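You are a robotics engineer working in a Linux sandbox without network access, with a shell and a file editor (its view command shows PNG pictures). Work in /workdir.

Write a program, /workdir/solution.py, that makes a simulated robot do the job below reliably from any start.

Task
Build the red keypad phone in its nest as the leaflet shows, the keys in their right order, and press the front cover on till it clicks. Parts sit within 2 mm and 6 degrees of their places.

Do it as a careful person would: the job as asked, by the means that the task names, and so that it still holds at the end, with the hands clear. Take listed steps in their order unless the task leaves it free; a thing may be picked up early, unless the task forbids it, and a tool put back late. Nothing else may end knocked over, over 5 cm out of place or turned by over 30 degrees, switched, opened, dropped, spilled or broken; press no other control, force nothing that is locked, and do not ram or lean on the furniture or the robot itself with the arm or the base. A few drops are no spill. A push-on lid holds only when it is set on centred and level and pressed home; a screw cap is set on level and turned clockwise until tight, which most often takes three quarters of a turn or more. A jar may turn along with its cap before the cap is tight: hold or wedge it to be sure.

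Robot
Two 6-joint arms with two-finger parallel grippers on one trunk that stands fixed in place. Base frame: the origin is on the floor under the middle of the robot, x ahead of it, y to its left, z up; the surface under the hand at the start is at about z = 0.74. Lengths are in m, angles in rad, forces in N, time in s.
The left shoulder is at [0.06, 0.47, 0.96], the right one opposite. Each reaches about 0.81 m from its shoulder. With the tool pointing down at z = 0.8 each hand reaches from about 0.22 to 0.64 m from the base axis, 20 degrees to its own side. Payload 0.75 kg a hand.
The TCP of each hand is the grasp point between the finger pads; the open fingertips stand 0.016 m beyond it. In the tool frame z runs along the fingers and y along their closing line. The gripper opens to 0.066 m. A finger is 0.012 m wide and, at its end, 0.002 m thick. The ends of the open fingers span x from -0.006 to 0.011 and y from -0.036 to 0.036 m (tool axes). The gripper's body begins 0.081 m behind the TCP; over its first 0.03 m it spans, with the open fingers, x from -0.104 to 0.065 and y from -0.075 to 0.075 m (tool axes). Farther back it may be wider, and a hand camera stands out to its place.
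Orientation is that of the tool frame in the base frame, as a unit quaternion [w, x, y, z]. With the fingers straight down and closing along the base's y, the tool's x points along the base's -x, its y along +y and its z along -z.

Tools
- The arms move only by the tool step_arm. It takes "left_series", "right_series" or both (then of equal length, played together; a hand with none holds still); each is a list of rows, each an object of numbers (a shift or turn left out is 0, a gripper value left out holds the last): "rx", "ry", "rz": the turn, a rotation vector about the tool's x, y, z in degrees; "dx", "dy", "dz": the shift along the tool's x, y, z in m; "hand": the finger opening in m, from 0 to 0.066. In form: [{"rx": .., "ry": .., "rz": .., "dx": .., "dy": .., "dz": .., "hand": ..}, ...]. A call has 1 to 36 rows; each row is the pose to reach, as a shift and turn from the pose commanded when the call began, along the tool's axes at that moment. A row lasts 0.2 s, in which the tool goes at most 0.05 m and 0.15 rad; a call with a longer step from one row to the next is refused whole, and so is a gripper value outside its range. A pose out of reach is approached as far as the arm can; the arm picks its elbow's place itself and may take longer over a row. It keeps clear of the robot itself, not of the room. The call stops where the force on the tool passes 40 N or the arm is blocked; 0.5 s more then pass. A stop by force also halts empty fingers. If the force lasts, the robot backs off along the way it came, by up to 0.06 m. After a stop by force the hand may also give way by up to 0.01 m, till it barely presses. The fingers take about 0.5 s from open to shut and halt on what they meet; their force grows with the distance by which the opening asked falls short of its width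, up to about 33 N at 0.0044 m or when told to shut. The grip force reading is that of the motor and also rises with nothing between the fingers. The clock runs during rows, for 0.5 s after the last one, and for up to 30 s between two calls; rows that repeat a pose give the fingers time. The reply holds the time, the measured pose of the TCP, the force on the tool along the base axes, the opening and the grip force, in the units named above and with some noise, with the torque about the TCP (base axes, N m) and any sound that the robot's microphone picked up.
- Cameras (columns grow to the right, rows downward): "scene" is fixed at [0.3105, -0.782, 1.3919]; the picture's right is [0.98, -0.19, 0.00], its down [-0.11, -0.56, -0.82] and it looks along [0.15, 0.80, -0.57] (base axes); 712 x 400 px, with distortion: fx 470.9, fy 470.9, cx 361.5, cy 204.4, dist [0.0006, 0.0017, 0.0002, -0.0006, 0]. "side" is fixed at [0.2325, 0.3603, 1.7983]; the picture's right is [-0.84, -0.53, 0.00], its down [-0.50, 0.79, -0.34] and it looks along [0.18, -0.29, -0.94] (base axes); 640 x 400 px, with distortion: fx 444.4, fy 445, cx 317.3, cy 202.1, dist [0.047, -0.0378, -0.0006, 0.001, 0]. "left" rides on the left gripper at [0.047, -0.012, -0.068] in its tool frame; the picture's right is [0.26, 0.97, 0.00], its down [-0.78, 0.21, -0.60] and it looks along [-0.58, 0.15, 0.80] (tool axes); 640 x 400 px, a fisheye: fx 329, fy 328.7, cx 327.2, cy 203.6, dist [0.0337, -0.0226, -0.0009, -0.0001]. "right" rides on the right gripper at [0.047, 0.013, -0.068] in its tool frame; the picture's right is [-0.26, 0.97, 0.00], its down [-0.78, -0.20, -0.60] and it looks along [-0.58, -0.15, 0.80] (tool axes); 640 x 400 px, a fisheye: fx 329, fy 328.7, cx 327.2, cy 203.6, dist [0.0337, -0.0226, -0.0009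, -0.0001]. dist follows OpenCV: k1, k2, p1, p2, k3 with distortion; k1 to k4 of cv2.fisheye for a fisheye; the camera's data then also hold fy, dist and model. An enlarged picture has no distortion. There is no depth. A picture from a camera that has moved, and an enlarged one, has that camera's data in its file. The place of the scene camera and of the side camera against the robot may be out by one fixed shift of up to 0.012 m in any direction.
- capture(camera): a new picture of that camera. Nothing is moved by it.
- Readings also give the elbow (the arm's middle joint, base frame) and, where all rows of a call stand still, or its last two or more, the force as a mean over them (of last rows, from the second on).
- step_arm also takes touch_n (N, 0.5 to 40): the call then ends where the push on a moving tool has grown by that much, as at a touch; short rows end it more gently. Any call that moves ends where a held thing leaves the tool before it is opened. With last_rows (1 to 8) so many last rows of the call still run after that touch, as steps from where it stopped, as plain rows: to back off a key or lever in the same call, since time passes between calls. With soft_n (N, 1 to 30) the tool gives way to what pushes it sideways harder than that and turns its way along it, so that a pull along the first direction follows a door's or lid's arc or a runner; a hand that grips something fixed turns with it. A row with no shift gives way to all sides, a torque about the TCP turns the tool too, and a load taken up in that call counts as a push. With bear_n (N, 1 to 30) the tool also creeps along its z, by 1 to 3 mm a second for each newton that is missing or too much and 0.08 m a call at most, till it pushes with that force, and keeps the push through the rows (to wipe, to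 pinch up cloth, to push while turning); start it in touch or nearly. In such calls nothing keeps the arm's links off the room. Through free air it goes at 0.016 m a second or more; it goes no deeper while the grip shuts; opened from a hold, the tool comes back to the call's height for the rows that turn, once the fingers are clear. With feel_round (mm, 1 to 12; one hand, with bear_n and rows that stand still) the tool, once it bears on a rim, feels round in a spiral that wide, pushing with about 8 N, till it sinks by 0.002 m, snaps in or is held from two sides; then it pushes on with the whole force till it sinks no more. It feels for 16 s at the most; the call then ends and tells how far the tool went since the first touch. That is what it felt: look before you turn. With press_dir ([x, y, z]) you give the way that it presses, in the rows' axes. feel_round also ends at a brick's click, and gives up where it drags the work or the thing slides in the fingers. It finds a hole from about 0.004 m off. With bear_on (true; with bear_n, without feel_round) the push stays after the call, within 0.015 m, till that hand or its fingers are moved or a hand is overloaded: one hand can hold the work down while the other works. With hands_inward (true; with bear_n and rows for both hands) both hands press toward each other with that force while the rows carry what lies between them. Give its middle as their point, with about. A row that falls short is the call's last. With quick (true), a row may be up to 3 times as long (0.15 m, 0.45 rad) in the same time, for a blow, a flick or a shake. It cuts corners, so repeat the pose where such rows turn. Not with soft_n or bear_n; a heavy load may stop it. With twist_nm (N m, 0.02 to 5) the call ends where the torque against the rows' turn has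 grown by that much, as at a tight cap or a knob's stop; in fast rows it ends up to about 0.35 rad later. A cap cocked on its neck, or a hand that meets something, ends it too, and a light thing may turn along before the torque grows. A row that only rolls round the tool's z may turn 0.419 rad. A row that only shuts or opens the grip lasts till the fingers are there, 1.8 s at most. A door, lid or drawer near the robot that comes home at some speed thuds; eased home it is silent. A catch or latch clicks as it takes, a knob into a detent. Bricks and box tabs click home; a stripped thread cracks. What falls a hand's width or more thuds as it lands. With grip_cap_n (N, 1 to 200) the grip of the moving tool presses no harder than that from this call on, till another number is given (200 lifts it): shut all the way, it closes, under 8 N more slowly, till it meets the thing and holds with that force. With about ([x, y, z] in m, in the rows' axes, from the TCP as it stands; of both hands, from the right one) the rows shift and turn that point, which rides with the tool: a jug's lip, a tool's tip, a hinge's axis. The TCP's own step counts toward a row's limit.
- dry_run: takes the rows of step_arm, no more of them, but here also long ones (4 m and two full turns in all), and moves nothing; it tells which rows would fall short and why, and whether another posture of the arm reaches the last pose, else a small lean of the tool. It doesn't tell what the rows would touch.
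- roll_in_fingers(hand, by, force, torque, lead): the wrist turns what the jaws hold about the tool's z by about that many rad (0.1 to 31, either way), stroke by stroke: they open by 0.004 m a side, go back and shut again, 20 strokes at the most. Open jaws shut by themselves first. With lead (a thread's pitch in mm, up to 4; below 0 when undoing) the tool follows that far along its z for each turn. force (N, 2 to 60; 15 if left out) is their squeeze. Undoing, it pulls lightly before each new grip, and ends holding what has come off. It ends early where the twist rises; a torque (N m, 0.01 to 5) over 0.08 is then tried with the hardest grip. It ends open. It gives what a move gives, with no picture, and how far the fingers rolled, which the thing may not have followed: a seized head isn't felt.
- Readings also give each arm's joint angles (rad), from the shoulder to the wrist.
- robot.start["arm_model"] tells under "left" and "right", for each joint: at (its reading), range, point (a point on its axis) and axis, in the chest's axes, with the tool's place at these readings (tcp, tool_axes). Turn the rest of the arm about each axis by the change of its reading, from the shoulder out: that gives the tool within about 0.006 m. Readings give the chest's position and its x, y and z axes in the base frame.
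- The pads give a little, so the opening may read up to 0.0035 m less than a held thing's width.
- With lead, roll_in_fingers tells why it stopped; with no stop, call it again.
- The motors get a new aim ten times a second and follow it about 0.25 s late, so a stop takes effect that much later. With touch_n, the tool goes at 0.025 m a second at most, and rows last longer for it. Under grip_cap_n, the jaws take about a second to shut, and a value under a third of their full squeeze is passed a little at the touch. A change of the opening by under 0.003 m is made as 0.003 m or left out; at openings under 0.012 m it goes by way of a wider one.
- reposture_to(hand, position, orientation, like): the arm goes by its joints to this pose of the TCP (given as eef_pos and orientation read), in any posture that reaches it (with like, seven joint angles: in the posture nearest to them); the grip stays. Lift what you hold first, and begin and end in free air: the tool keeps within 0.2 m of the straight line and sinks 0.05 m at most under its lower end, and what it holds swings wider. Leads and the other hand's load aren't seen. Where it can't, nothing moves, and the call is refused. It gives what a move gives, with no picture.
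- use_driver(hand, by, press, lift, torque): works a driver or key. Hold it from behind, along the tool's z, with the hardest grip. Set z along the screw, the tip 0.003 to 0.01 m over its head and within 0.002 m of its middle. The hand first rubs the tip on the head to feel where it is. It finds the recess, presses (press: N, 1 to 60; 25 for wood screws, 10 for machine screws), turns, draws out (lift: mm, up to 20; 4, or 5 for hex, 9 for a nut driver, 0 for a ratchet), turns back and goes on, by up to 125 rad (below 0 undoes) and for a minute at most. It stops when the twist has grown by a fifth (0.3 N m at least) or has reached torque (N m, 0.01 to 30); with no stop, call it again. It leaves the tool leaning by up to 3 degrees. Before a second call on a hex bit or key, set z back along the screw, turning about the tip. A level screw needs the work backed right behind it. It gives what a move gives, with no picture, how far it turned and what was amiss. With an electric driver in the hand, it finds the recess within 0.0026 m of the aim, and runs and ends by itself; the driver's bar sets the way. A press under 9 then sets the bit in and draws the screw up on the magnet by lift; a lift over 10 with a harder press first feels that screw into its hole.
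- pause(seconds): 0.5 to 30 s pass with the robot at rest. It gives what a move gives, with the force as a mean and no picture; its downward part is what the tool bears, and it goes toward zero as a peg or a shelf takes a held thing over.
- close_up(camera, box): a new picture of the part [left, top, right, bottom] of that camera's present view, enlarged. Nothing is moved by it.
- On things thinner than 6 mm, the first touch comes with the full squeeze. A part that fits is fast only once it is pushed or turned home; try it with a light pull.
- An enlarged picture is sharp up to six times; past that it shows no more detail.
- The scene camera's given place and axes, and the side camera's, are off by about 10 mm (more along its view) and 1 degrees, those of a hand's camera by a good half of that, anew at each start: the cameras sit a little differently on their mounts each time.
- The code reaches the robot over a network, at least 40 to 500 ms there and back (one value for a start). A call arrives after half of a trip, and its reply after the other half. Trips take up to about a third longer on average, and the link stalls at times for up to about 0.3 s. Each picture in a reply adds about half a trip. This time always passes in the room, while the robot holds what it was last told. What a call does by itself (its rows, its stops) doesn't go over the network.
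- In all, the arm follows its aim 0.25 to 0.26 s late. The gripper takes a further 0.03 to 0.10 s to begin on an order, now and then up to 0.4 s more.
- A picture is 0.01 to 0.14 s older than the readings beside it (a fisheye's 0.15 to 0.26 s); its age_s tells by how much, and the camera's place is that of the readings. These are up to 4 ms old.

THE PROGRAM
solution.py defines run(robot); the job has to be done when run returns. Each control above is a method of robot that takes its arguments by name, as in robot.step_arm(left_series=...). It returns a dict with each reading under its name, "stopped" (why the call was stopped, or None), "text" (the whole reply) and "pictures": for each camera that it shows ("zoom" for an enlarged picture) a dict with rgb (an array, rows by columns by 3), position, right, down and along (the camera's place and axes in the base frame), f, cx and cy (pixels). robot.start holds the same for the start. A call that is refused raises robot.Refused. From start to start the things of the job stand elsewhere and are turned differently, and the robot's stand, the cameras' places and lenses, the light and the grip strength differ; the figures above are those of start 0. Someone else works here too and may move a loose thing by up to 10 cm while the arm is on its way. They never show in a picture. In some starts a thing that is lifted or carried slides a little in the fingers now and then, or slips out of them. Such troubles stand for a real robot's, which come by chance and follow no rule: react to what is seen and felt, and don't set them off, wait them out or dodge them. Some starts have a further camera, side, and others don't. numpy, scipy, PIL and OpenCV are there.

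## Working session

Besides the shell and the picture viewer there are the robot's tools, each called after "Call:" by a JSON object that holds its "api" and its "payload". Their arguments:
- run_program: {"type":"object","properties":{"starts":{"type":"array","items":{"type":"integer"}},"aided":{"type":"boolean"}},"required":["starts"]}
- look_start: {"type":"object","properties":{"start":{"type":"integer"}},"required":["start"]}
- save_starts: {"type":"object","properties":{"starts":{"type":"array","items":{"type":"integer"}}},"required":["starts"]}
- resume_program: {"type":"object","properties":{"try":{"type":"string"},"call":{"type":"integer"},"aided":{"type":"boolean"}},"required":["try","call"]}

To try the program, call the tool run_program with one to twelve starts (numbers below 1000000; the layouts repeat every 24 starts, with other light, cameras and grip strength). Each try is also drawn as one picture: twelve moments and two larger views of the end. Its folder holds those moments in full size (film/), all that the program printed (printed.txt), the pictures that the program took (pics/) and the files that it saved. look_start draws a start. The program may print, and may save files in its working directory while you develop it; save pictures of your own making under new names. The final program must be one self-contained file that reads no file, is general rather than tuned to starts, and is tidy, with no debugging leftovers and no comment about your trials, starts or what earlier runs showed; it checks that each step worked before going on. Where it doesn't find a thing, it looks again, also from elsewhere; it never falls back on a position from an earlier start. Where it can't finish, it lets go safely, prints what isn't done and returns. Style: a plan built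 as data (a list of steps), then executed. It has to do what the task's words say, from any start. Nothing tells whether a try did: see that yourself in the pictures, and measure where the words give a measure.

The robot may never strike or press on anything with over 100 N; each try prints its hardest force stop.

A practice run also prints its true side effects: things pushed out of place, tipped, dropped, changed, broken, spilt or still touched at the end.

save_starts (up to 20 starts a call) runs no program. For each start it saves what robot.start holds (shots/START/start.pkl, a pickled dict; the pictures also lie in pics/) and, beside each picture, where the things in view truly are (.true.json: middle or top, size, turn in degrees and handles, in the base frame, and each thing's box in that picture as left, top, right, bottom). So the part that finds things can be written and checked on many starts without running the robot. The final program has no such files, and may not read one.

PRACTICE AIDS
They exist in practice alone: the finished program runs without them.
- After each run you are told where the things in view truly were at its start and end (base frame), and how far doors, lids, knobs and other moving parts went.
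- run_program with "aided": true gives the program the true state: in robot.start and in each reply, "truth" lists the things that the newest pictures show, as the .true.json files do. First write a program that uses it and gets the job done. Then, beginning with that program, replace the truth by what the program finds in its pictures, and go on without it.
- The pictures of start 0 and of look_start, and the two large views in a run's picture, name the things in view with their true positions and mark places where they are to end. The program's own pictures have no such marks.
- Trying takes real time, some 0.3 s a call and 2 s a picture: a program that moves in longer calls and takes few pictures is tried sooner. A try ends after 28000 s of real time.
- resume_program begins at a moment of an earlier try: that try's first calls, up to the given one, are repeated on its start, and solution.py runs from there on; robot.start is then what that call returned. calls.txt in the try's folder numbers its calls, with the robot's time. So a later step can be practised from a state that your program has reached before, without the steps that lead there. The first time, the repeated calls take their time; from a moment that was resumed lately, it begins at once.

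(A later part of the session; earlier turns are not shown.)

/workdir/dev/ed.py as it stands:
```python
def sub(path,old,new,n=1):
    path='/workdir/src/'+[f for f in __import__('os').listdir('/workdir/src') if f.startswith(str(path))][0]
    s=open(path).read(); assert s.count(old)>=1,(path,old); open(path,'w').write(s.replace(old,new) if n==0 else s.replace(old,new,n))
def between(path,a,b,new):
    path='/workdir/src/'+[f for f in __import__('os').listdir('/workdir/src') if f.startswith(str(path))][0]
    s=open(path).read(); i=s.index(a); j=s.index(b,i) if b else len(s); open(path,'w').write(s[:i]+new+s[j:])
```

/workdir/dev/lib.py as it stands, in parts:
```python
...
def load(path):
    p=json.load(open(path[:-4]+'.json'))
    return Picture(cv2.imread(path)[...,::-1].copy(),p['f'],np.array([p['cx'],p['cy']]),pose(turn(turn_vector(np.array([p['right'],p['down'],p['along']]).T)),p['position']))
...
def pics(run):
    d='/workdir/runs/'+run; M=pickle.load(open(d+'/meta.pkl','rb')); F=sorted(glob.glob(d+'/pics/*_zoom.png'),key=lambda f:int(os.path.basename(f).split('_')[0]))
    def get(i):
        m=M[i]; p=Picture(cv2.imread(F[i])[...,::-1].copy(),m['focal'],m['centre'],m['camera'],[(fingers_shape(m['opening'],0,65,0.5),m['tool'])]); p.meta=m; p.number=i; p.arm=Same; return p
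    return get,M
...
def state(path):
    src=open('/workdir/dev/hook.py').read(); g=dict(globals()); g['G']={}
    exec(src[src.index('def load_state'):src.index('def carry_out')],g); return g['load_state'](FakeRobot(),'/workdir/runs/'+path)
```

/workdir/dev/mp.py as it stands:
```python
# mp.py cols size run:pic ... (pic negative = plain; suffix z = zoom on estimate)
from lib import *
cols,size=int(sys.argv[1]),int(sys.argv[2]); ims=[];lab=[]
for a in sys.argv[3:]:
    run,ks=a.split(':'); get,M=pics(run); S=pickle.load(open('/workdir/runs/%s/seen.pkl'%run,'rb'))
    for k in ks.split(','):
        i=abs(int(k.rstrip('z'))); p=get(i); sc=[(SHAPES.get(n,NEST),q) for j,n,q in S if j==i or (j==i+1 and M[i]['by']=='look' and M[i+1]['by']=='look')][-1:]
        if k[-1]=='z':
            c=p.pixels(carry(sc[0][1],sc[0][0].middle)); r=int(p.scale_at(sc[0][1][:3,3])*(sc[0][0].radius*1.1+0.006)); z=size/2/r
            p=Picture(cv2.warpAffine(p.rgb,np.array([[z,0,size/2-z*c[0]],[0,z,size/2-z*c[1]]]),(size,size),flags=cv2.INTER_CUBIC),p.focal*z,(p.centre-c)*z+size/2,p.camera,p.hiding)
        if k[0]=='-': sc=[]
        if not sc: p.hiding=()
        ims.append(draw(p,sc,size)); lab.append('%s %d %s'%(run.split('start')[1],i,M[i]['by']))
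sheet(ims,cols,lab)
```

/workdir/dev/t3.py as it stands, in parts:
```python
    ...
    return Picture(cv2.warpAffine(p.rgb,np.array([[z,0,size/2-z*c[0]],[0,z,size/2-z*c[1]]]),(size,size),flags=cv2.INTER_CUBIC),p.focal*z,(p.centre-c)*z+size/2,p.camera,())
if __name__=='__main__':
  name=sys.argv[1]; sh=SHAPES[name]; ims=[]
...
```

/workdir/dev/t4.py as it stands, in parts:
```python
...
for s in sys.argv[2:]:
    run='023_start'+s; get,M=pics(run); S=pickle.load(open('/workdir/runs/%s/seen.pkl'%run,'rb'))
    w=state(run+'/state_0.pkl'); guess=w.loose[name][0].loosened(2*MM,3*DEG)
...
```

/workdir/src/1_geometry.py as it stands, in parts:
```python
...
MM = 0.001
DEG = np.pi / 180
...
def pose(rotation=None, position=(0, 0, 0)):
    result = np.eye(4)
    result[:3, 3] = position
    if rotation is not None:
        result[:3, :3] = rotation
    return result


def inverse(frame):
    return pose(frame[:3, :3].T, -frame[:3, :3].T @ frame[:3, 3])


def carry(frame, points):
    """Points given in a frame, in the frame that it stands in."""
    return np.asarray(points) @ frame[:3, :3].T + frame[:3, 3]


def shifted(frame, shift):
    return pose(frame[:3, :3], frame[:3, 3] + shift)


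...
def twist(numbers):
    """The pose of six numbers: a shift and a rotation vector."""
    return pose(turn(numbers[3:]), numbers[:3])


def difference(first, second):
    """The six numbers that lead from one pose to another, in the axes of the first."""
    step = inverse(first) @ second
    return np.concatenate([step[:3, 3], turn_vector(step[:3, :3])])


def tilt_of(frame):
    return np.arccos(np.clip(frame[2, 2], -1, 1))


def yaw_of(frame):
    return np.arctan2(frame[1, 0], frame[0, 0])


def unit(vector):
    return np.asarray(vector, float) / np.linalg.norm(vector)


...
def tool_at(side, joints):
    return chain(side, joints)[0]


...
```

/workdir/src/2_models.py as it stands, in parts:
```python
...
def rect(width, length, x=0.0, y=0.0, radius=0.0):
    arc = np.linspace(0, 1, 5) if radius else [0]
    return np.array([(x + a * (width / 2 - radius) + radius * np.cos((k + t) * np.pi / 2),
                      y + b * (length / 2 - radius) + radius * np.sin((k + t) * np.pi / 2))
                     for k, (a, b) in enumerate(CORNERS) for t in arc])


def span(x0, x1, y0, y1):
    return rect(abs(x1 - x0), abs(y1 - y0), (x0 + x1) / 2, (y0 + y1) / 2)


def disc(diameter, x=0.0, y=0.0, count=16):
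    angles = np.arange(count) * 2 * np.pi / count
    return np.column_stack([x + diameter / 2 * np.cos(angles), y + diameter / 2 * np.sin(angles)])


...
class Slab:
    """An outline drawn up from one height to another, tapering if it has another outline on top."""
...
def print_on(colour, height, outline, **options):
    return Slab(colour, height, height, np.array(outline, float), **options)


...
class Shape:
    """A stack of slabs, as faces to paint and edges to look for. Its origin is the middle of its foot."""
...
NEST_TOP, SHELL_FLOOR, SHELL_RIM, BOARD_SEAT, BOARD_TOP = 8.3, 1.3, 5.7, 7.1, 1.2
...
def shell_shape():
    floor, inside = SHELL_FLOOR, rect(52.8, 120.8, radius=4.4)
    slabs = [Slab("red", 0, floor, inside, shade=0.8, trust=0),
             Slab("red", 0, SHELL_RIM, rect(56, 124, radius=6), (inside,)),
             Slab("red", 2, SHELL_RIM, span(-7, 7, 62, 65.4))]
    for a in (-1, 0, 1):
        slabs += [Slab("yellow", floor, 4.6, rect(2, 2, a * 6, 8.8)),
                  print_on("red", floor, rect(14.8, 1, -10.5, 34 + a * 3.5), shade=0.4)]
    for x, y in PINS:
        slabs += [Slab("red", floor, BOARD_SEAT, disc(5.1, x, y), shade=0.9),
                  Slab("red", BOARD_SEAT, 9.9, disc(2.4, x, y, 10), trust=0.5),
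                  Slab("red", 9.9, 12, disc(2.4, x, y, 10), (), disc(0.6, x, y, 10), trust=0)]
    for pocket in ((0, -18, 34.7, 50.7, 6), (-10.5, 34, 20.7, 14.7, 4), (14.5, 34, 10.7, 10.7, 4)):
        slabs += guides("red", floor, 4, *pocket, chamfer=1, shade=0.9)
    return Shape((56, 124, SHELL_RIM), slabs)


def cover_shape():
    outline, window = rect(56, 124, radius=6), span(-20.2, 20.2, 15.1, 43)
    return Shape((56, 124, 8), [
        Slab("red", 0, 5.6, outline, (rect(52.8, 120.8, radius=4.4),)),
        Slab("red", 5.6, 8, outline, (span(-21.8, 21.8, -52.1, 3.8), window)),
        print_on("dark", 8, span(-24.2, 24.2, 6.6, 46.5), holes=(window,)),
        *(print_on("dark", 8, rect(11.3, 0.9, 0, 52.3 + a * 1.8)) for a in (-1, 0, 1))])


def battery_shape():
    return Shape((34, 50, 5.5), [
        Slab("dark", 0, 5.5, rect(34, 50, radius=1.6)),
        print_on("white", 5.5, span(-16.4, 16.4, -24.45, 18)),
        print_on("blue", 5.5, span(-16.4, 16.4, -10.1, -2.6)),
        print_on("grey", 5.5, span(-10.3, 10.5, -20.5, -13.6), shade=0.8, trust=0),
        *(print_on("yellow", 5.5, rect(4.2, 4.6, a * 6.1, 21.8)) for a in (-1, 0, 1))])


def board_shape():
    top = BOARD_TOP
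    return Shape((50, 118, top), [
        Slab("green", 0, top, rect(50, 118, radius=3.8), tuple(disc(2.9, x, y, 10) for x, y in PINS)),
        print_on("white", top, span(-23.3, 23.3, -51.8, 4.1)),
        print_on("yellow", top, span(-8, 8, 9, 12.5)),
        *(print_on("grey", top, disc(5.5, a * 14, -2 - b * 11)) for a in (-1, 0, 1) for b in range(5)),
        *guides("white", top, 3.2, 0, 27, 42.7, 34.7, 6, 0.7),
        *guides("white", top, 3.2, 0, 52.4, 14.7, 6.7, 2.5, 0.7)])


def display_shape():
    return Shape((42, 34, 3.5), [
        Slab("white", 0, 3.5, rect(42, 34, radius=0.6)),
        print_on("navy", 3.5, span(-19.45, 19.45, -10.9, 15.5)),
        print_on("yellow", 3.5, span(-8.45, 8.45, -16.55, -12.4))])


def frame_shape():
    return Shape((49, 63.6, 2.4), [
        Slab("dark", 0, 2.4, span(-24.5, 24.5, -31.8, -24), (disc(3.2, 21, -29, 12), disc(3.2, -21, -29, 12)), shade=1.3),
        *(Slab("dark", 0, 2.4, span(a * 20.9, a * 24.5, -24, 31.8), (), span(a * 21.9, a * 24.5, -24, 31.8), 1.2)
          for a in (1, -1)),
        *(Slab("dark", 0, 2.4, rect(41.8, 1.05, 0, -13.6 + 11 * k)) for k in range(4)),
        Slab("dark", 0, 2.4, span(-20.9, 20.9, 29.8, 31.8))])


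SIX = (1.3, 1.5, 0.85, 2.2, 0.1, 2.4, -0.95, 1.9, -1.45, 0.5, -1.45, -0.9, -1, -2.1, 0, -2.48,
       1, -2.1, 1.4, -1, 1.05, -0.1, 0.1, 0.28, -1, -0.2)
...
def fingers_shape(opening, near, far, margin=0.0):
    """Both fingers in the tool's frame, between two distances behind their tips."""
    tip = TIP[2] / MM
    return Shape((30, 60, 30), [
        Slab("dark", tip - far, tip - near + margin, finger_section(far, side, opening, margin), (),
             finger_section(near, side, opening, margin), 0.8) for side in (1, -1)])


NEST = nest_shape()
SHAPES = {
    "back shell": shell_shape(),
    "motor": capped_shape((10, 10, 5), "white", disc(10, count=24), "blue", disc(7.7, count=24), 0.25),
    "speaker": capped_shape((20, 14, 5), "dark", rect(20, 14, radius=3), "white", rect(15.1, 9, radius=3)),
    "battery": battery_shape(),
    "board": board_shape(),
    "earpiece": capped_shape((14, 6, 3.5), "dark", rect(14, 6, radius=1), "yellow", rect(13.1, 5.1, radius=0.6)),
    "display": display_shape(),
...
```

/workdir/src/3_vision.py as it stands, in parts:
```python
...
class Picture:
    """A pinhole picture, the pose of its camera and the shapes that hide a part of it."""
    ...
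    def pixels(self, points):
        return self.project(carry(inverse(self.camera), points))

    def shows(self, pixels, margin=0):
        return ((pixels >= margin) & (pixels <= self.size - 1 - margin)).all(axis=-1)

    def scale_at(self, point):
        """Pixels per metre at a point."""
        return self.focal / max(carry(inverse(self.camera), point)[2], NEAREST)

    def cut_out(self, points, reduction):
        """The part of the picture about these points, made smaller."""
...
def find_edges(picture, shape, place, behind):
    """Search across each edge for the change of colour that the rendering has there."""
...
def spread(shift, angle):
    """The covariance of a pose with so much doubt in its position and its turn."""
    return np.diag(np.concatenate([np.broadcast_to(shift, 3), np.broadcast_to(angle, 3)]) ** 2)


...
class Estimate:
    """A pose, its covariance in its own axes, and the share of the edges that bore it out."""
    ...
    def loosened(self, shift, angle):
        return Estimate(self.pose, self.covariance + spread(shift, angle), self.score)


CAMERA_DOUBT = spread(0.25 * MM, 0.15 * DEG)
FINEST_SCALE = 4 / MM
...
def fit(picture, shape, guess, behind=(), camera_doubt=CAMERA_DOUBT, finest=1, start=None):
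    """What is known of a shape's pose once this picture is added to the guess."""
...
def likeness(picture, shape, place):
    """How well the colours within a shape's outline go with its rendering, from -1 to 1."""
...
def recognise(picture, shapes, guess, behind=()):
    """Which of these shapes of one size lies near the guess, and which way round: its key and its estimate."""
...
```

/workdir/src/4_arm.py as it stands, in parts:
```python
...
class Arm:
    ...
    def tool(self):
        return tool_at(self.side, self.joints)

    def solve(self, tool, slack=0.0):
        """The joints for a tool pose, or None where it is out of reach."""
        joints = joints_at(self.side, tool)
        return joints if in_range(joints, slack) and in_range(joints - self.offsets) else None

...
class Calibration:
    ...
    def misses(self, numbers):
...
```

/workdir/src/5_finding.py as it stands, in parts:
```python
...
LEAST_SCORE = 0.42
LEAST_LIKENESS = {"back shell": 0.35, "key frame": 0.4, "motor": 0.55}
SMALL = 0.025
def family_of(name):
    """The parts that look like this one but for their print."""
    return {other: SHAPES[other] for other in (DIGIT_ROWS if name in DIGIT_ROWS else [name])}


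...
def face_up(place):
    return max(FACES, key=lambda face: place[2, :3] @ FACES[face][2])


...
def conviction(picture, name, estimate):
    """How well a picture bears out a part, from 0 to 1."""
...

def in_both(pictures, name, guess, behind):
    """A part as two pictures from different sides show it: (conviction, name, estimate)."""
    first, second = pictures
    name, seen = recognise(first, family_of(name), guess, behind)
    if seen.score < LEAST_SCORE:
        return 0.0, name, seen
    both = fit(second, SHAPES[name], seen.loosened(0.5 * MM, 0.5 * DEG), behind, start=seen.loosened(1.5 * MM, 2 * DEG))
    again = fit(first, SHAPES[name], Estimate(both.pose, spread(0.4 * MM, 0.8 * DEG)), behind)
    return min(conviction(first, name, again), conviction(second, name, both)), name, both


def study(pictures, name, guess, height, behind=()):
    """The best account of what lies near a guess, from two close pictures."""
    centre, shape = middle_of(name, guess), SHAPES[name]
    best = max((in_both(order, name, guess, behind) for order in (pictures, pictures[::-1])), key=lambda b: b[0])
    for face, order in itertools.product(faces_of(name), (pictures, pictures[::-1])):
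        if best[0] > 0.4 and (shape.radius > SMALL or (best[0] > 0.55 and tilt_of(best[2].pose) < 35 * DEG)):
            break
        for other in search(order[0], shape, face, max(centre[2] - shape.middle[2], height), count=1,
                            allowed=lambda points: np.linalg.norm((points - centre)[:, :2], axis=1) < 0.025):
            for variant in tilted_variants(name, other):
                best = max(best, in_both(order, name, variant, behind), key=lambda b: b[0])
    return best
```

```bash
cd /workdir/dev; export OMP_NUM_THREADS=1 OPENBLAS_NUM_THREADS=1; cat > e.py <<'E'
from ed import *
sub('3','''CAMERA_DOUBT = spread(''','''def fused(first, second):
    """Two independent estimates of one pose, taken together."""
    gain = first.covariance @ np.linalg.inv(first.covariance + second.covariance)
    return Estimate(first.pose @ twist(gain @ difference(first.pose, second.pose)),
                    first.covariance - gain @ first.covariance, min(first.score, second.score))


CAMERA_DOUBT = spread(''')
between('5','def in_both','def study','''def in_both(pictures, name, guess, behind):
    """A part as two pictures from different sides show it: (conviction, name, estimate)."""
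    first, second = pictures
    name, seen = recognise(first, family_of(name), guess, behind)
    if seen.score < LEAST_SCORE:
        return 0.0, name, seen
    shape, ray = SHAPES[name], unit(seen.pose[:3, 3] - first.camera[:3, 3])
    depths = (0.0, -4 * MM, 4 * MM) if shape.radius < SMALL else (0.0,)
    other = max((fit(second, shape, Estimate(shifted(seen.pose, ray * depth), spread(4 * MM, 6 * DEG)), behind)
                 for depth in depths), key=lambda estimate: estimate.score)
    both = fused(seen, other)
    return min(conviction(picture, name, fit(picture, shape, Estimate(both.pose, spread(0.5 * MM, DEG)), behind))
               for picture in pictures), name, both


''')
E
python e.py; cat > t5.py <<'E'
# edge residuals of the models at two-view poses
from lib import *
import collections
def pairs(name,runs):
    for run in runs:
        get,M=pics(run); S=pickle.load(open('/workdir/runs/%s/seen.pkl'%run,'rb'))
        for k,n,q in S:
            if n==name and M[k]['by']=='look': yield run,(get(k-1),get(k)),q
RUNS=['023_start%d'%s for s in (3,4,5,8,9,21)]
if __name__=='__main__':
 for name in sys.argv[1:]:
  sh=SHAPES[name]; acc=collections.defaultdict(list); ratios=[]
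  for run,ps,q in pairs(name,RUNS):
    if face_up(q)!='top': continue
    sure,n,e=study(ps,name,Estimate(q,spread(3*MM,5*DEG)),0.741)
    if e.score<0.4 or tilt_of(e.pose)>40*DEG: print('skip',run,sure,e.score); continue
    mono=[fit(p,sh,Estimate(e.pose,spread(10*MM,10*DEG)),start=Estimate(e.pose,spread(1*MM,DEG))) for p in ps]
    rays=[(p.camera[:3,3],carry(m.pose,2*sh.middle)-p.camera[:3,3]) for p,m in zip(ps,mono)]
    A=sum(np.eye(3)-np.outer(unit(d),unit(d)) for _,d in rays); X=np.linalg.solve(A,sum((np.eye(3)-np.outer(unit(d),unit(d)))@o for o,d in rays))
    for p,m,(o,d) in zip(ps,mono,rays):
        r=np.linalg.norm(d)/np.linalg.norm(X-o); ratios.append((r,m.score,likeness(p,sh,m.pose)))
        pl=shifted(m.pose,d/r-d); part=p.cut_out(carry(pl,sh.corners),max(1,int(p.scale_at(X)/FINEST_SCALE))); E=find_edges(part,sh,pl,())
        ms,sl=E.misses(part,pl); W=sh.walls
        for pt,mi,s,w in zip(E.points,ms,sl,E.weights):
            best=None
            for lv,(a,b) in (('top',(3,2)),('bot',(0,1))):
                u=W[:,b]-W[:,a]; t=np.clip(((pt-W[:,a])*u).sum(1)/(u*u).sum(1),0,1); dd=np.linalg.norm(W[:,a]+u*t[:,None]-pt,axis=1); j=dd.argmin()
                if dd[j]<1e-6 and best is None: best=(j,lv,unit([u[j,1],-u[j,0],0]))
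            if best is None or w<0.05: continue
            j,lv,nrm=best; g=s[:3]@nrm
            if abs(g)<0.4*part.scale_at(X): continue
            ax=np.abs(nrm).argmax(); key=(int(sh.wall_slab[j]),lv,'xy'[ax]+'-+'[int(nrm[ax]>0)]+'%.0f'%(W[j,3,ax]*1e3) if abs(nrm[ax])>0.99 and name!='motor' else 'round')
            acc[key].append(-mi/g*1e3)
  r=np.array(ratios); print('==',name,'ratio %.4f sd %.4f'%(r[:,0].mean(),r[:,0].std()),'score',r[:,1].round(2),'like',r[:,2].round(2))
  tot=sum(map(len,acc.values())); out=collections.defaultdict(list)
  for k in sorted(acc):
      if len(acc[k])>max(12,tot/70): out[k[:2]].append('%s %.2f(%d)'%(k[2],np.median(acc[k]),len(acc[k])))
  for k in out: print('  ',k,sh.slabs[k[0]].colour,' | '.join(out[k]))
E
python t5.py motor earpiece speaker display battery 'call row' 'row 123' 'row *0#'
```

```text
== motor ratio 1.0229 sd 0.0049 score [0.76 0.63 0.78 0.6  0.73 0.64 0.76 0.68 0.77 0.57 0.78 0.55] like [0.9  0.83 0.96 0.84 0.9  0.8  0.94 0.84 0.92 0.79 0.95 0.76]
   (0, 'top') white round -0.26(353)
   (1, 'top') blue round -0.07(564)
skip 023_start8 0.7026404353910642 0.7917906012935484
== earpiece ratio 1.0340 sd 0.0057 score [0.93 0.93 0.93 0.93 0.9  0.94 0.92 0.94 0.94 0.94] like [0.96 0.96 0.95 0.97 0.96 0.97 0.97 0.96 0.97 0.97]
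   (0, 'bot') dark round -0.14(55) | x+7 -0.17(40) | x--7 -0.12(38) | y+3 -0.19(89) | y--3 -0.17(43)
   (0, 'top') dark round -0.21(120) | x+7 -0.21(80) | x--7 -0.20(77) | y+3 -0.14(216) | y--3 -0.12(213)
   (1, 'top') yellow round -0.19(68) | x+7 -0.20(74) | x--7 -0.19(78) | y+3 -0.11(215) | y--3 -0.11(216)
== speaker ratio 1.0119 sd 0.0056 score [0.92 0.86 0.95 0.84 0.95 0.84 0.96 0.87 0.96 0.86 0.96 0.86] like [0.98 0.97 0.99 0.98 0.98 0.98 0.98 0.97 0.99 0.97 0.99 0.97]
   (0, 'bot') dark round -0.15(174) | x+10 -0.12(83) | x--10 -0.17(79) | y+7 -0.19(91) | y--7 -0.17(45)
   (0, 'top') dark round -0.12(361) | x+10 -0.17(155) | x--10 -0.20(158) | y+7 -0.07(265) | y--7 -0.09(262)
   (1, 'top') white round 0.02(363) | x+8 0.05(62) | x--8 0.01(61) | y+5 -0.01(173) | y--5 -0.01(172)
== display ratio 1.0063 sd 0.0040 score [0.72 0.94 0.94 0.77 0.84 0.9  0.79 0.94 0.7  0.81 0.83 0.82] like [0.97 0.6  0.95 0.98 0.86 0.63 0.97 0.93 0.95 0.98 0.97 0.87]
   (0, 'bot') white x--21 -0.17(104)
   (0, 'top') white x+21 -0.12(624) | x--21 -0.16(634) | y+17 -0.14(804) | y--17 -0.12(794)
   (1, 'top') navy x+19 -0.14(500) | x--19 -0.08(514) | y+16 -0.11(766) | y--11 -0.06(762)
   (2, 'top') yellow y+-12 0.10(332) | y--17 -0.12(332)
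== battery ratio 1.0004 sd 0.0028 score [0.86 0.87 0.87 0.84 0.87 0.97 0.84 0.97 0.9  0.89 0.85 0.91] like [0.94 0.94 0.91 0.96 0.93 0.93 0.92 0.92 0.93 0.9  0.93 0.93]
   (0, 'bot') dark x+17 -0.12(306) | x--17 -0.06(200) | y--25 -0.05(172)
   (0, 'top') dark round -0.07(136) | x+17 -0.01(672) | x--17 -0.01(658) | y+25 -0.04(409) | y--25 -0.01(422)
   (1, 'top') white x+16 -0.00(556) | x--16 0.00(537) | y+18 -0.02(440) | y--24 -0.02(450)
   (2, 'top') blue y+-3 -0.01(442) | y--10 -0.04(444)
== call row ratio 0.9997 sd 0.0028 score [0.78 0.87 0.78 0.79 0.74 0.75 0.76 0.84 0.79 0.85 0.85 0.76] like [0.94 0.95 0.94 0.94 0.94 0.95 0.93 0.93 0.92 0.91 0.95 0.95]
   (0, 'bot') white y--5 -0.03(285)
   (0, 'top') white y+5 -0.01(129) | y--5 -0.00(394)
   (1, 'top') white round -0.03(115) | x--20 -0.02(80) | y+5 -0.02(124) | y--5 0.02(127)
   (2, 'top') green y+4 0.00(122) | y--4 -0.02(127)
   (5, 'top') white round -0.06(96)
   (6, 'top') white round -0.05(120) | x+7 -0.07(79) | x--7 -0.09(79) | y+5 -0.03(125) | y--5 0.01(127)
   (7, 'top') dark y+4 0.00(126) | y--4 -0.01(128)
   (8, 'top') white round 0.00(235)
   (10, 'top') white round -0.06(96)
   (11, 'top') white round -0.02(90)
   (12, 'top') white round -0.02(120) | x+20 0.01(82) | y+5 -0.03(127) | y--5 0.03(130)
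   (13, 'top') red x-8 -0.12(79) | y+4 -0.00(128) | y--4 -0.00(126)
   (14, 'top') white round -0.03(84)
   (16, 'top') white round -0.03(94)
== row 123 ratio 1.0016 sd 0.0049 score [0.67 0.71 0.65 0.74 0.64 0.67 0.67 0.73 0.65 0.69 0.66 0.7 ] like [0.89 0.92 0.89 0.93 0.89 0.92 0.9  0.92 0.89 0.92 0.89 0.93]
   (0, 'bot') white y+5 -0.07(281) | y--5 -0.05(287)
   (0, 'top') white x+20 -0.15(106) | y+5 -0.06(378) | y--5 0.08(151)
   (1, 'top') white round -0.02(153) | x--20 -0.00(93) | y+5 -0.03(170) | y--5 -0.02(165)
   (2, 'top') dark x+-13 -0.01(75)
   (4, 'top') dark round -0.09(96)
   (5, 'top') white round -0.02(156) | x+7 -0.12(82) | x--7 -0.04(80) | y+5 -0.02(171) | y--5 -0.03(173)
   (6, 'top') dark round -0.01(281)
   (8, 'top') white round -0.02(158) | x+20 -0.02(99) | x-8 -0.06(98) | y+5 -0.02(177) | y--5 -0.01(180)
   (9, 'top') dark round 0.00(228)
   (10, 'top') dark round -0.00(238)
== row *0# ratio 0.9980 sd 0.0057 score [0.7  0.71 0.7  0.72 0.67 0.74 0.67 0.72 0.6  0.67 0.63 0.77] like [0.93 0.93 0.91 0.94 0.91 0.94 0.94 0.92 0.84 0.73 0.88 0.9 ]
   (0, 'bot') white y+5 -0.02(197) | y--5 -0.05(254)
   (0, 'top') white x+20 -0.05(68) | y+5 -0.03(341) | y--5 -0.02(205)
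   (1, 'top') white round -0.00(148) | x+-8 -0.03(84) | x--20 0.04(97) | y+5 -0.01(156) | y--5 -0.01(160)
   (7, 'top') white round -0.01(147) | x+7 -0.05(92) | x--7 -0.03(87) | y+5 -0.01(165) | y--5 0.00(164)
   (8, 'top') dark round 0.01(227)
   (9, 'top') white round -0.02(162) | x+20 0.03(105) | x-8 -0.13(92) | y+5 -0.02(170) | y--5 0.01(170)
   (10, 'top') dark round -0.00(171)
   (11, 'top') dark round -0.01(172)
```

```bash
cd /workdir/dev; export OMP_NUM_THREADS=1 OPENBLAS_NUM_THREADS=1; python t5.py 'back shell' board 'key frame' 'front cover'
```

```text
== back shell ratio 0.9922 sd 0.0015 score [0.75 0.79 0.68 0.81 0.8  0.74 0.83 0.86 0.74 0.85 0.76 0.77] like [0.67 0.59 0.55 0.61 0.57 0.6  0.68 0.67 0.64 0.66 0.65 0.61]
   (0, 'bot') red x+26 0.19(131) | x--26 0.10(124)
   (1, 'bot') red x+28 0.39(199) | x--28 0.17(183)
   (1, 'top') red round 0.27(312) | x+-26 -0.22(578) | x+28 0.25(574) | x--28 0.24(577) | x-26 -0.22(573) | y+-60 -0.44(209) | y+62 0.54(184) | y--62 0.55(191) | y-60 -0.47(221)
== board ratio 0.9916 sd 0.0024 score [0.67 0.74 0.65 0.74 0.67 0.77 0.69 0.7  0.69 0.71 0.65 0.84] like [0.96 0.98 0.96 0.97 0.97 0.97 0.97 0.97 0.96 0.98 0.96 0.98]
   (0, 'bot') green x+25 0.48(218) | x--25 0.70(115)
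   (0, 'top') green round 0.43(164) | x+25 0.36(480) | x--25 0.41(362) | y+59 0.71(163) | y--59 0.71(162)
   (1, 'top') white x+23 0.22(307) | x--23 0.23(295) | y+4 -0.01(237) | y--52 0.49(230)
   (3, 'top') grey round 0.02(89)
   (4, 'top') grey round 0.03(87)
   (5, 'top') grey round 0.00(90)
   (6, 'top') grey round -0.01(89)
   (7, 'top') grey round -0.00(93)
   (8, 'top') grey round 0.00(87)
   (9, 'top') grey round 0.01(89)
   (10, 'top') grey round -0.02(92)
   (11, 'top') grey round -0.01(92)
   (12, 'top') grey round -0.01(92)
   (13, 'top') grey round -0.01(89)
   (14, 'top') grey round 0.00(91)
   (15, 'top') grey round 0.01(91)
   (16, 'top') grey round -0.01(95)
   (17, 'top') grey round -0.04(92)
== key frame ratio 0.9959 sd 0.0029 score [0.65 0.63 0.59 0.59 0.63 0.74 0.75 0.74 0.69 0.67 0.69 0.64] like [0.69 0.66 0.78 0.79 0.7  0.72 0.84 0.62 0.81 0.64 0.89 0.78]
   (0, 'bot') dark y+-24 -0.18(155) | y--32 0.22(161)
   (0, 'top') dark y+-24 -0.18(300) | y--32 0.31(357)
   (1, 'bot') dark x+24 0.15(183) | x-22 0.11(353)
   (1, 'top') dark x+24 0.14(375) | x-22 -0.10(408)
   (2, 'bot') dark x+-22 0.10(328) | x--24 0.23(177)
   (2, 'top') dark x+-22 -0.07(407) | x--24 0.20(383)
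   (3, 'bot') dark y+-13 -0.02(169) | y--14 -0.04(128)
   (3, 'top') dark y+-13 0.01(300) | y--14 0.00(296)
   (4, 'bot') dark y+-2 0.08(169) | y--3 -0.05(124)
   (4, 'top') dark y+-2 0.05(296) | y--3 0.01(298)
   (5, 'bot') dark y-8 -0.03(199)
   (5, 'top') dark y+9 0.02(292) | y-8 0.01(299)
   (6, 'bot') dark y-19 -0.09(246)
   (6, 'top') dark y+20 -0.01(296) | y-19 -0.02(301)
   (7, 'bot') dark y-30 -0.19(246)
   (7, 'top') dark y+32 0.15(302) | y-30 -0.11(299)
== front cover ratio 1.0007 sd 0.0033 score [0.55 0.49 0.6  0.55 0.71 0.41 0.6  0.67 0.7  0.59 0.56 0.54] like [0.95 0.88 0.95 0.85 0.93 0.87 0.92 0.9  0.92 0.94 0.96 0.92]
   (0, 'bot') red x+28 -0.16(184) | x--28 -0.13(250)
   (0, 'top') red x+28 -0.06(414) | x--28 -0.07(520)
   (1, 'bot') red x-22 -0.02(131)
   (1, 'top') red round -0.05(158) | x+-20 0.45(97) | x+-22 -0.03(238) | x+28 -0.10(569) | x--28 -0.07(579) | x-20 -0.01(149) | x-22 -0.11(262) | y+-52 -0.18(180) | y+15 0.06(205) | y+62 -0.08(202) | y--62 -0.05(197) | y-4 0.03(196) | y-43 0.06(244)
   (2, 'top') dark x+24 0.19(209) | x--24 -0.00(208) | y+46 0.01(251) | y-7 -0.08(247)
```

```bash
cd /workdir/dev; export OMP_NUM_THREADS=1 OPENBLAS_NUM_THREADS=1; cat > t6.py <<'E'
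from lib import *
for s in (3,5,8,21):
  run='023_start%d'%s; get,M=pics(run); S=pickle.load(open('/workdir/runs/%s/seen.pkl'%run,'rb')); w=state(run+'/state_99.pkl')
  for name in ('nest','back shell','board','battery','front cover'):
    sh=SHAPES.get(name,NEST); q=w.nest if name=='nest' else [q for k,n,q in S if n==name][0]; R=[]
    for i,m in enumerate(M):
        if m['by']!='look': continue
        a=w.arms[m['side']]; tool=tool_at(m['side'],m['read']+a.offsets); cam=tool@a.mount
        p=Picture(np.zeros((640,640,3)),m['focal'],m['centre'],cam)
        if not p.shows(p.pixels(carry(q,sh.corners)),-60).all() or carry(inverse(cam),q[:3,3])[2]<0.05: continue
        p=get(i); p.camera=cam; p.hiding=[(fingers_shape(m['opening'],0,65,0.7),tool)]
        e=fit(p,sh,Estimate(q,spread(6*MM,3*DEG)))
        if e.score>0.45: R.append((i,m['side'],cam[:3,3],carry(e.pose,2*sh.middle)-cam[:3,3],m['focal']))
    out=''
    for side in('right','left'):
      r=[x for x in R if x[1]==side]
      if len(r)<3: continue
      A=sum(np.eye(3)-np.outer(unit(d),unit(d)) for _,_,o,d,_ in r); X=np.linalg.solve(A,sum((np.eye(3)-np.outer(unit(d),unit(d)))@o for _,_,o,d,_ in r))
      out+=' %s z%.1f '%(side[0],(X[2]-sh.size[2])*1e3)+' '.join('%.3f/%.0f'%(np.linalg.norm(d)/np.linalg.norm(X-o),np.linalg.norm(d)*1e3) for i,_,o,d,f in r[-7:])
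    print(s,name,out)
E
python t6.py
```

```text
3 nest  r z741.7 1.002/183 1.001/186 1.002/183 1.003/184 1.001/182 l z741.6 1.000/181 1.001/182 1.000/185 1.002/183 1.000/182 1.000/184 0.998/182
3 back shell  l z740.8 0.997/252 0.997/262 0.997/223 0.996/166 0.996/167
3 board  l z747.8 0.994/221 0.993/227 0.992/168 0.994/168
3 battery  l z739.2 0.997/252 0.998/251 0.986/214 0.998/224 0.995/151 0.995/150
3 front cover  r z741.6 1.001/233 0.999/213 0.998/166 1.001/166
5 nest  r z741.0 1.001/179 0.994/182 1.001/184 0.999/181 1.002/184 1.001/184 1.002/187 l z741.0 1.003/180 1.002/184 1.000/183 1.000/183 1.001/182 1.000/182 0.996/183
5 back shell  l z740.1 0.992/230 0.995/217 0.992/168 0.995/166
5 board  l z748.1 0.995/211 0.997/223 0.994/167 0.996/163
5 battery  r z740.6 1.005/321 1.003/337 1.005/338 1.005/340 l z740.9 1.006/339 0.999/240 0.996/247 0.999/220 1.012/293 1.001/148 1.003/149
5 front cover  r z739.7 1.002/214 1.004/225 1.004/164
8 nest  r z742.6 1.002/182 1.001/183 1.004/182 1.005/185 1.000/183 1.002/183 l z742.1 1.001/181 1.001/184 0.999/185 1.000/183 1.000/182 1.000/182 0.997/182
8 back shell  l z740.6 0.996/216 0.991/165 0.990/166
8 board  l z748.6 0.995/215 0.994/232 0.996/167 0.993/169
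8 battery  l z741.1 1.007/321 0.999/216 0.998/217 1.002/149 1.000/148
8 front cover  r z742.8 1.004/214 1.003/166 1.003/166
21 nest  r z741.5 1.002/182 0.998/185 1.000/180 0.997/183 1.002/183 1.002/183 l z741.7 1.003/181 1.001/182 1.000/183 1.001/181 1.002/184 1.000/182 0.997/304
21 back shell  l z741.4 0.997/219 0.998/215 0.994/165 0.994/166
21 board  l z739.0 0.984/255 0.994/257 0.993/230 0.993/267 0.991/272 0.996/168 0.990/167
21 battery  l z740.7 1.000/316 0.999/222 0.998/255 1.002/238 1.002/154 1.004/147 1.005/260
21 front cover  r z741.2 1.001/216 0.999/208 1.001/166 0.996/166
```

```bash
cd /workdir/dev; export OMP_NUM_THREADS=1 OPENBLAS_NUM_THREADS=1; cat > e.py <<'E'
from ed import *
sub('2','''floor, inside = SHELL_FLOOR, rect(52.8, 120.8, radius=4.4)''','''floor, inside = SHELL_FLOOR, rect(53.05, 121.3, radius=4.4)''')
sub('2','''Slab("red", 0, SHELL_RIM, rect(56, 124, radius=6), (inside,))''','''Slab("red", 0, SHELL_RIM, rect(56.3, 124.65, radius=6), (inside,))''')
sub('2','''span(-7, 7, 62, 65.4)''','''span(-7, 7, 62.3, 65.7)''')
sub('2','''rect(50, 118, radius=3.8)''','''rect(50.5, 118.9, radius=3.8)''')
sub('2','''span(-23.3, 23.3, -51.8, 4.1)''','''span(-23.45, 23.45, -52.1, 4.1)''')
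sub('2','''        Slab("white", 0, 3.5, rect(42, 34, radius=0.6)),
        print_on("navy", 3.5, span(-19.45, 19.45, -10.9, 15.5)),
        print_on("yellow", 3.5, span(-8.45, 8.45, -16.55, -12.4))])''','''        Slab("white", 0, 3.5, rect(41.75, 33.75, radius=0.6)),
        print_on("navy", 3.5, span(-19.35, 19.35, -10.85, 15.4)),
        print_on("yellow", 3.5, span(-8.45, 8.45, -16.45, -12.3))])''')
sub('2','''disc(10, count=24), "blue", disc(7.7, count=24), 0.25)''','''disc(9.6, count=24), "blue", disc(7.56, count=24), 0.25)''')
sub('2','''rect(20, 14, radius=3), "white"''','''rect(19.65, 13.8, radius=3), "white"''')
sub('2','''rect(14, 6, radius=1), "yellow", rect(13.1, 5.1, radius=0.6)''','''rect(13.6, 5.7, radius=1), "yellow", rect(12.7, 4.9, radius=0.6)''')
between('2','def frame_shape','SIX =','''def frame_shape():
    return Shape((49, 64, 2.4), [
        Slab("dark", 0, 2.4, span(-24.65, 24.65, -32, -24.15), (disc(3.2, 21, -29, 12), disc(3.2, -21, -29, 12)), shade=1.3),
        *(Slab("dark", 0, 2.4, span(a * 20.85, a * 24.65, -24.15, 32), (), span(a * 22, a * 24.65, -24.15, 32), 1.2)
          for a in (1, -1)),
        *(Slab("dark", 0, 2.4, rect(41.8, 1.05, 0, -13.57 + 11.02 * k)) for k in range(4)),
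        Slab("dark", 0, 2.4, span(-20.9, 20.9, 29.95, 32))])


''')
sub('5','''"motor": 0.55}''','''"motor": 0.55, "display": 0.3}''')
E
python e.py; python mp.py 3 540 023_start5:72z,-72z,73z 023_start3:69z,-69z,53z
```

```text
(no output)
```

View /workdir/dev/v.png

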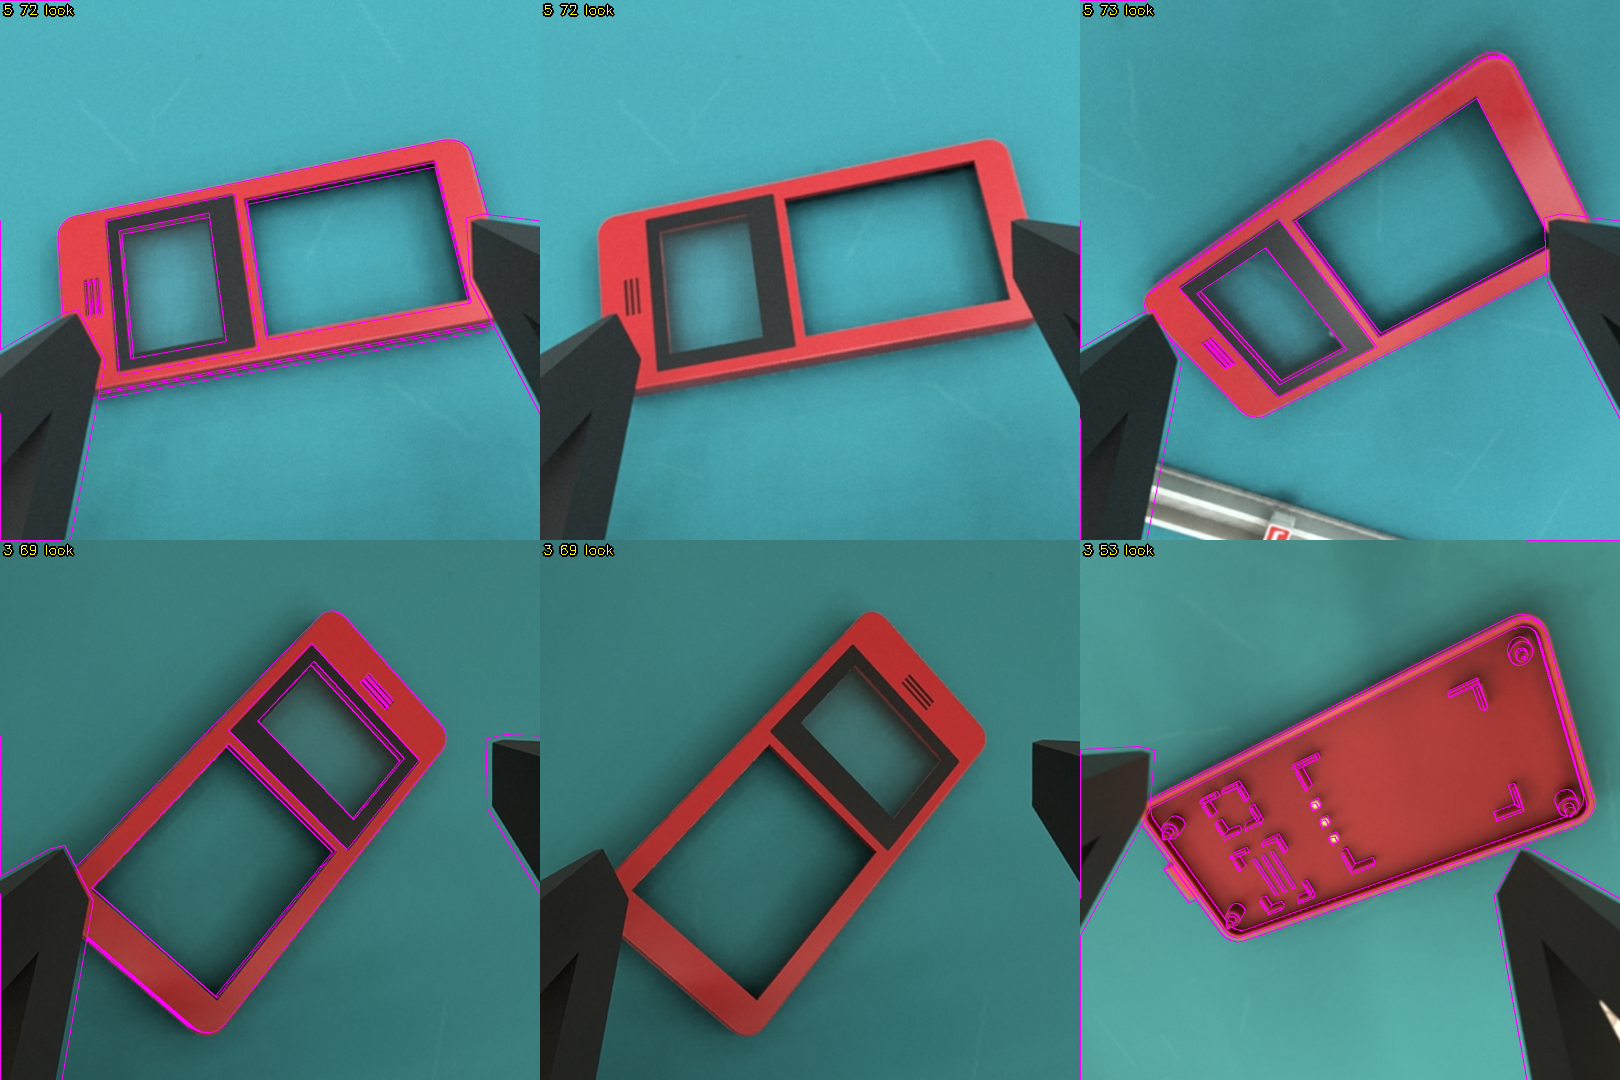

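```bash
cd /workdir/dev; export OMP_NUM_THREADS=1 OPENBLAS_NUM_THREADS=1; cat > e.py <<'E'
from ed import *
between('2','def cover_shape','def battery_shape','''def cover_shape():
    outline, inside, window = rect(55.9, 123.9, radius=6), rect(52.8, 120.8, radius=4.4), span(-20.2, 20.2, 15.1, 43)
    return Shape((56, 124, 8), [
        Slab("red", 0, 7.7, outline, (inside,)),
        Slab("dark", 0, 7.7, inside, (inside * 0.99,), trust=0),
        Slab("red", 7.7, 8, outline, (span(-21.85, 21.85, -52, 3.8), window)),
        print_on("dark", 8, span(-24.3, 24.2, 6.7, 46.5), holes=(window,)),
        *(print_on("dark", 8, rect(11.3, 0.9, 0, 52.3 + a * 1.8)) for a in (-1, 0, 1))])


''')
E
python e.py; cat > t7.py <<'E'
from lib import *
def P(p): return '[%.1f %.1f %.1f|y%.1f t%.1f]'%(*(p[:3,3]*1e3),yaw_of(p)/DEG,tilt_of(p)/DEG)
for s in (3,4,5,8,9,21):
    run='023_start%d'%s; get,M=pics(run); S=pickle.load(open('/workdir/runs/%s/seen.pkl'%run,'rb')); w=state(run+'/state_0.pkl'); out=[]
    for k,n,q in S:
        if len(sys.argv)>1 and n not in sys.argv: continue
        t=time.process_time(); sure,m,e=study((get(k-1),get(k)),n,w.loose[n][0].loosened(2*MM,3*DEG),w.table.height)
        out.append('%s%s %.2f z%.1f t%.0f %.0fs'%(n[-7:],'' if m==n else '->'+m,sure,(e.pose[2,3]-w.table.height)*1e3,tilt_of(e.pose)/DEG,time.process_time()-t))
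    print(s,' | '.join(out))
    if s==5: print([P(e.pose) for e in w.loose['row 456']])
E
python t7.py
```

```text
3 board 0.65 z6.7 t7 1s | arpiece 0.89 z8.9 t1 0s | motor 0.52 z8.9 t2 4s | battery 0.80 z-1.8 t0 1s | speaker 0.87 z9.9 t1 0s | k shell 0.48 z-0.9 t0 1s | row 123 0.60 z-0.4 t0 1s | y frame 0.45 z8.7 t16 1s | display 0.57 z7.0 t19 1s | row 789 0.53 z9.0 t25 11s | row *0# 0.64 z-0.3 t0 1s | row 456 0.63 z0.4 t0 1s | all row 0.73 z0.5 t1 1s | t cover 0.49 z0.1 t0 0s
4 board 0.66 z4.5 t8 1s | arpiece 0.89 z8.3 t2 0s | motor 0.50 z8.0 t2 4s | battery 0.80 z2.9 t19 1s | speaker 0.86 z9.1 t0 0s | k shell 0.39 z-1.4 t1 2s | y frame 0.48 z6.0 t10 1s | display 0.76 z5.1 t22 1s | row 123 0.58 z-0.5 t1 1s | row 789 0.37 z8.0 t25 8s | row 456 0.65 z-0.8 t0 1s | row *0# 0.63 z-0.9 t0 1s | all row 0.75 z-1.1 t1 1s | t cover 0.52 z-1.4 t1 1s
5 board 0.68 z7.5 t7 1s | row 456->row 123 0.29 z7.1 t162 7s | arpiece 0.86 z10.3 t1 0s | motor 0.50 z9.8 t2 4s | speaker 0.83 z11.0 t1 1s | battery 0.81 z-0.3 t0 1s | k shell 0.45 z-0.5 t0 1s | y frame 0.50 z-0.3 t0 1s | display 0.57 z5.9 t22 1s | row 789 0.49 z9.4 t29 9s | row 123 0.56 z10.1 t1 1s | all row 0.70 z10.2 t1 1s | row *0# 0.60 z-0.5 t0 1s | t cover 0.43 z-1.8 t1 0s
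['[571.7 433.2 746.3|y94.3 t160.0]', '[672.4 -97.5 750.8|y64.1 t169.7]', '[543.0 -11.5 760.0|y179.2 t163.9]', '[589.7 329.9 748.1|y179.3 t156.5]']
8 arpiece 0.73 z7.3 t54 3s | board 0.71 z6.7 t7 1s | motor 0.55 z8.8 t1 1s | speaker 0.88 z10.3 t1 0s | battery 0.79 z-1.0 t0 1s | k shell 0.56 z-0.7 t0 1s | row 123 0.61 z-0.3 t0 1s | y frame 0.49 z10.8 t0 1s | row *0# 0.66 z-0.5 t1 1s | display 0.77 z8.1 t17 1s | row 789 0.61 z11.4 t0 1s | all row 0.70 z0.2 t1 1s | row 456 0.64 z0.1 t1 1s | t cover 0.61 z0.2 t0 1s
9 board 0.71 z4.1 t13 1s | arpiece 0.86 z8.7 t2 0s | motor 0.44 z8.8 t6 4s | speaker 0.87 z9.8 t0 0s | battery 0.81 z-1.0 t0 1s | k shell 0.47 z-0.3 t0 1s | y frame 0.48 z-0.6 t0 1s | display 0.68 z7.7 t25 1s | all row 0.71 z0.6 t2 1s | row *0# 0.50 z8.1 t23 12s | row 123 0.59 z-0.6 t0 1s | row 456->row 123 0.76 z7.1 t180 12s | row 789 0.61 z8.5 t23 1s | t cover 0.62 z0.7 t0 1s
21 board 0.68 z-1.8 t0 1s | arpiece 0.85 z8.9 t1 0s | motor 0.42 z8.7 t4 4s | speaker 0.88 z10.0 t0 0s | battery 0.79 z-0.9 t0 1s | k shell 0.47 z0.2 t0 1s | display 0.72 z10.7 t0 1s | y frame 0.52 z7.6 t19 1s | row 123 0.61 z-0.7 t0 1s | row 789 0.58 z10.8 t1 1s | row *0# 0.54 z10.9 t1 11s | row 456 0.67 z-0.2 t1 1s | all row 0.73 z-0.5 t1 1s | t cover 0.51 z-0.1 t0 0s
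```

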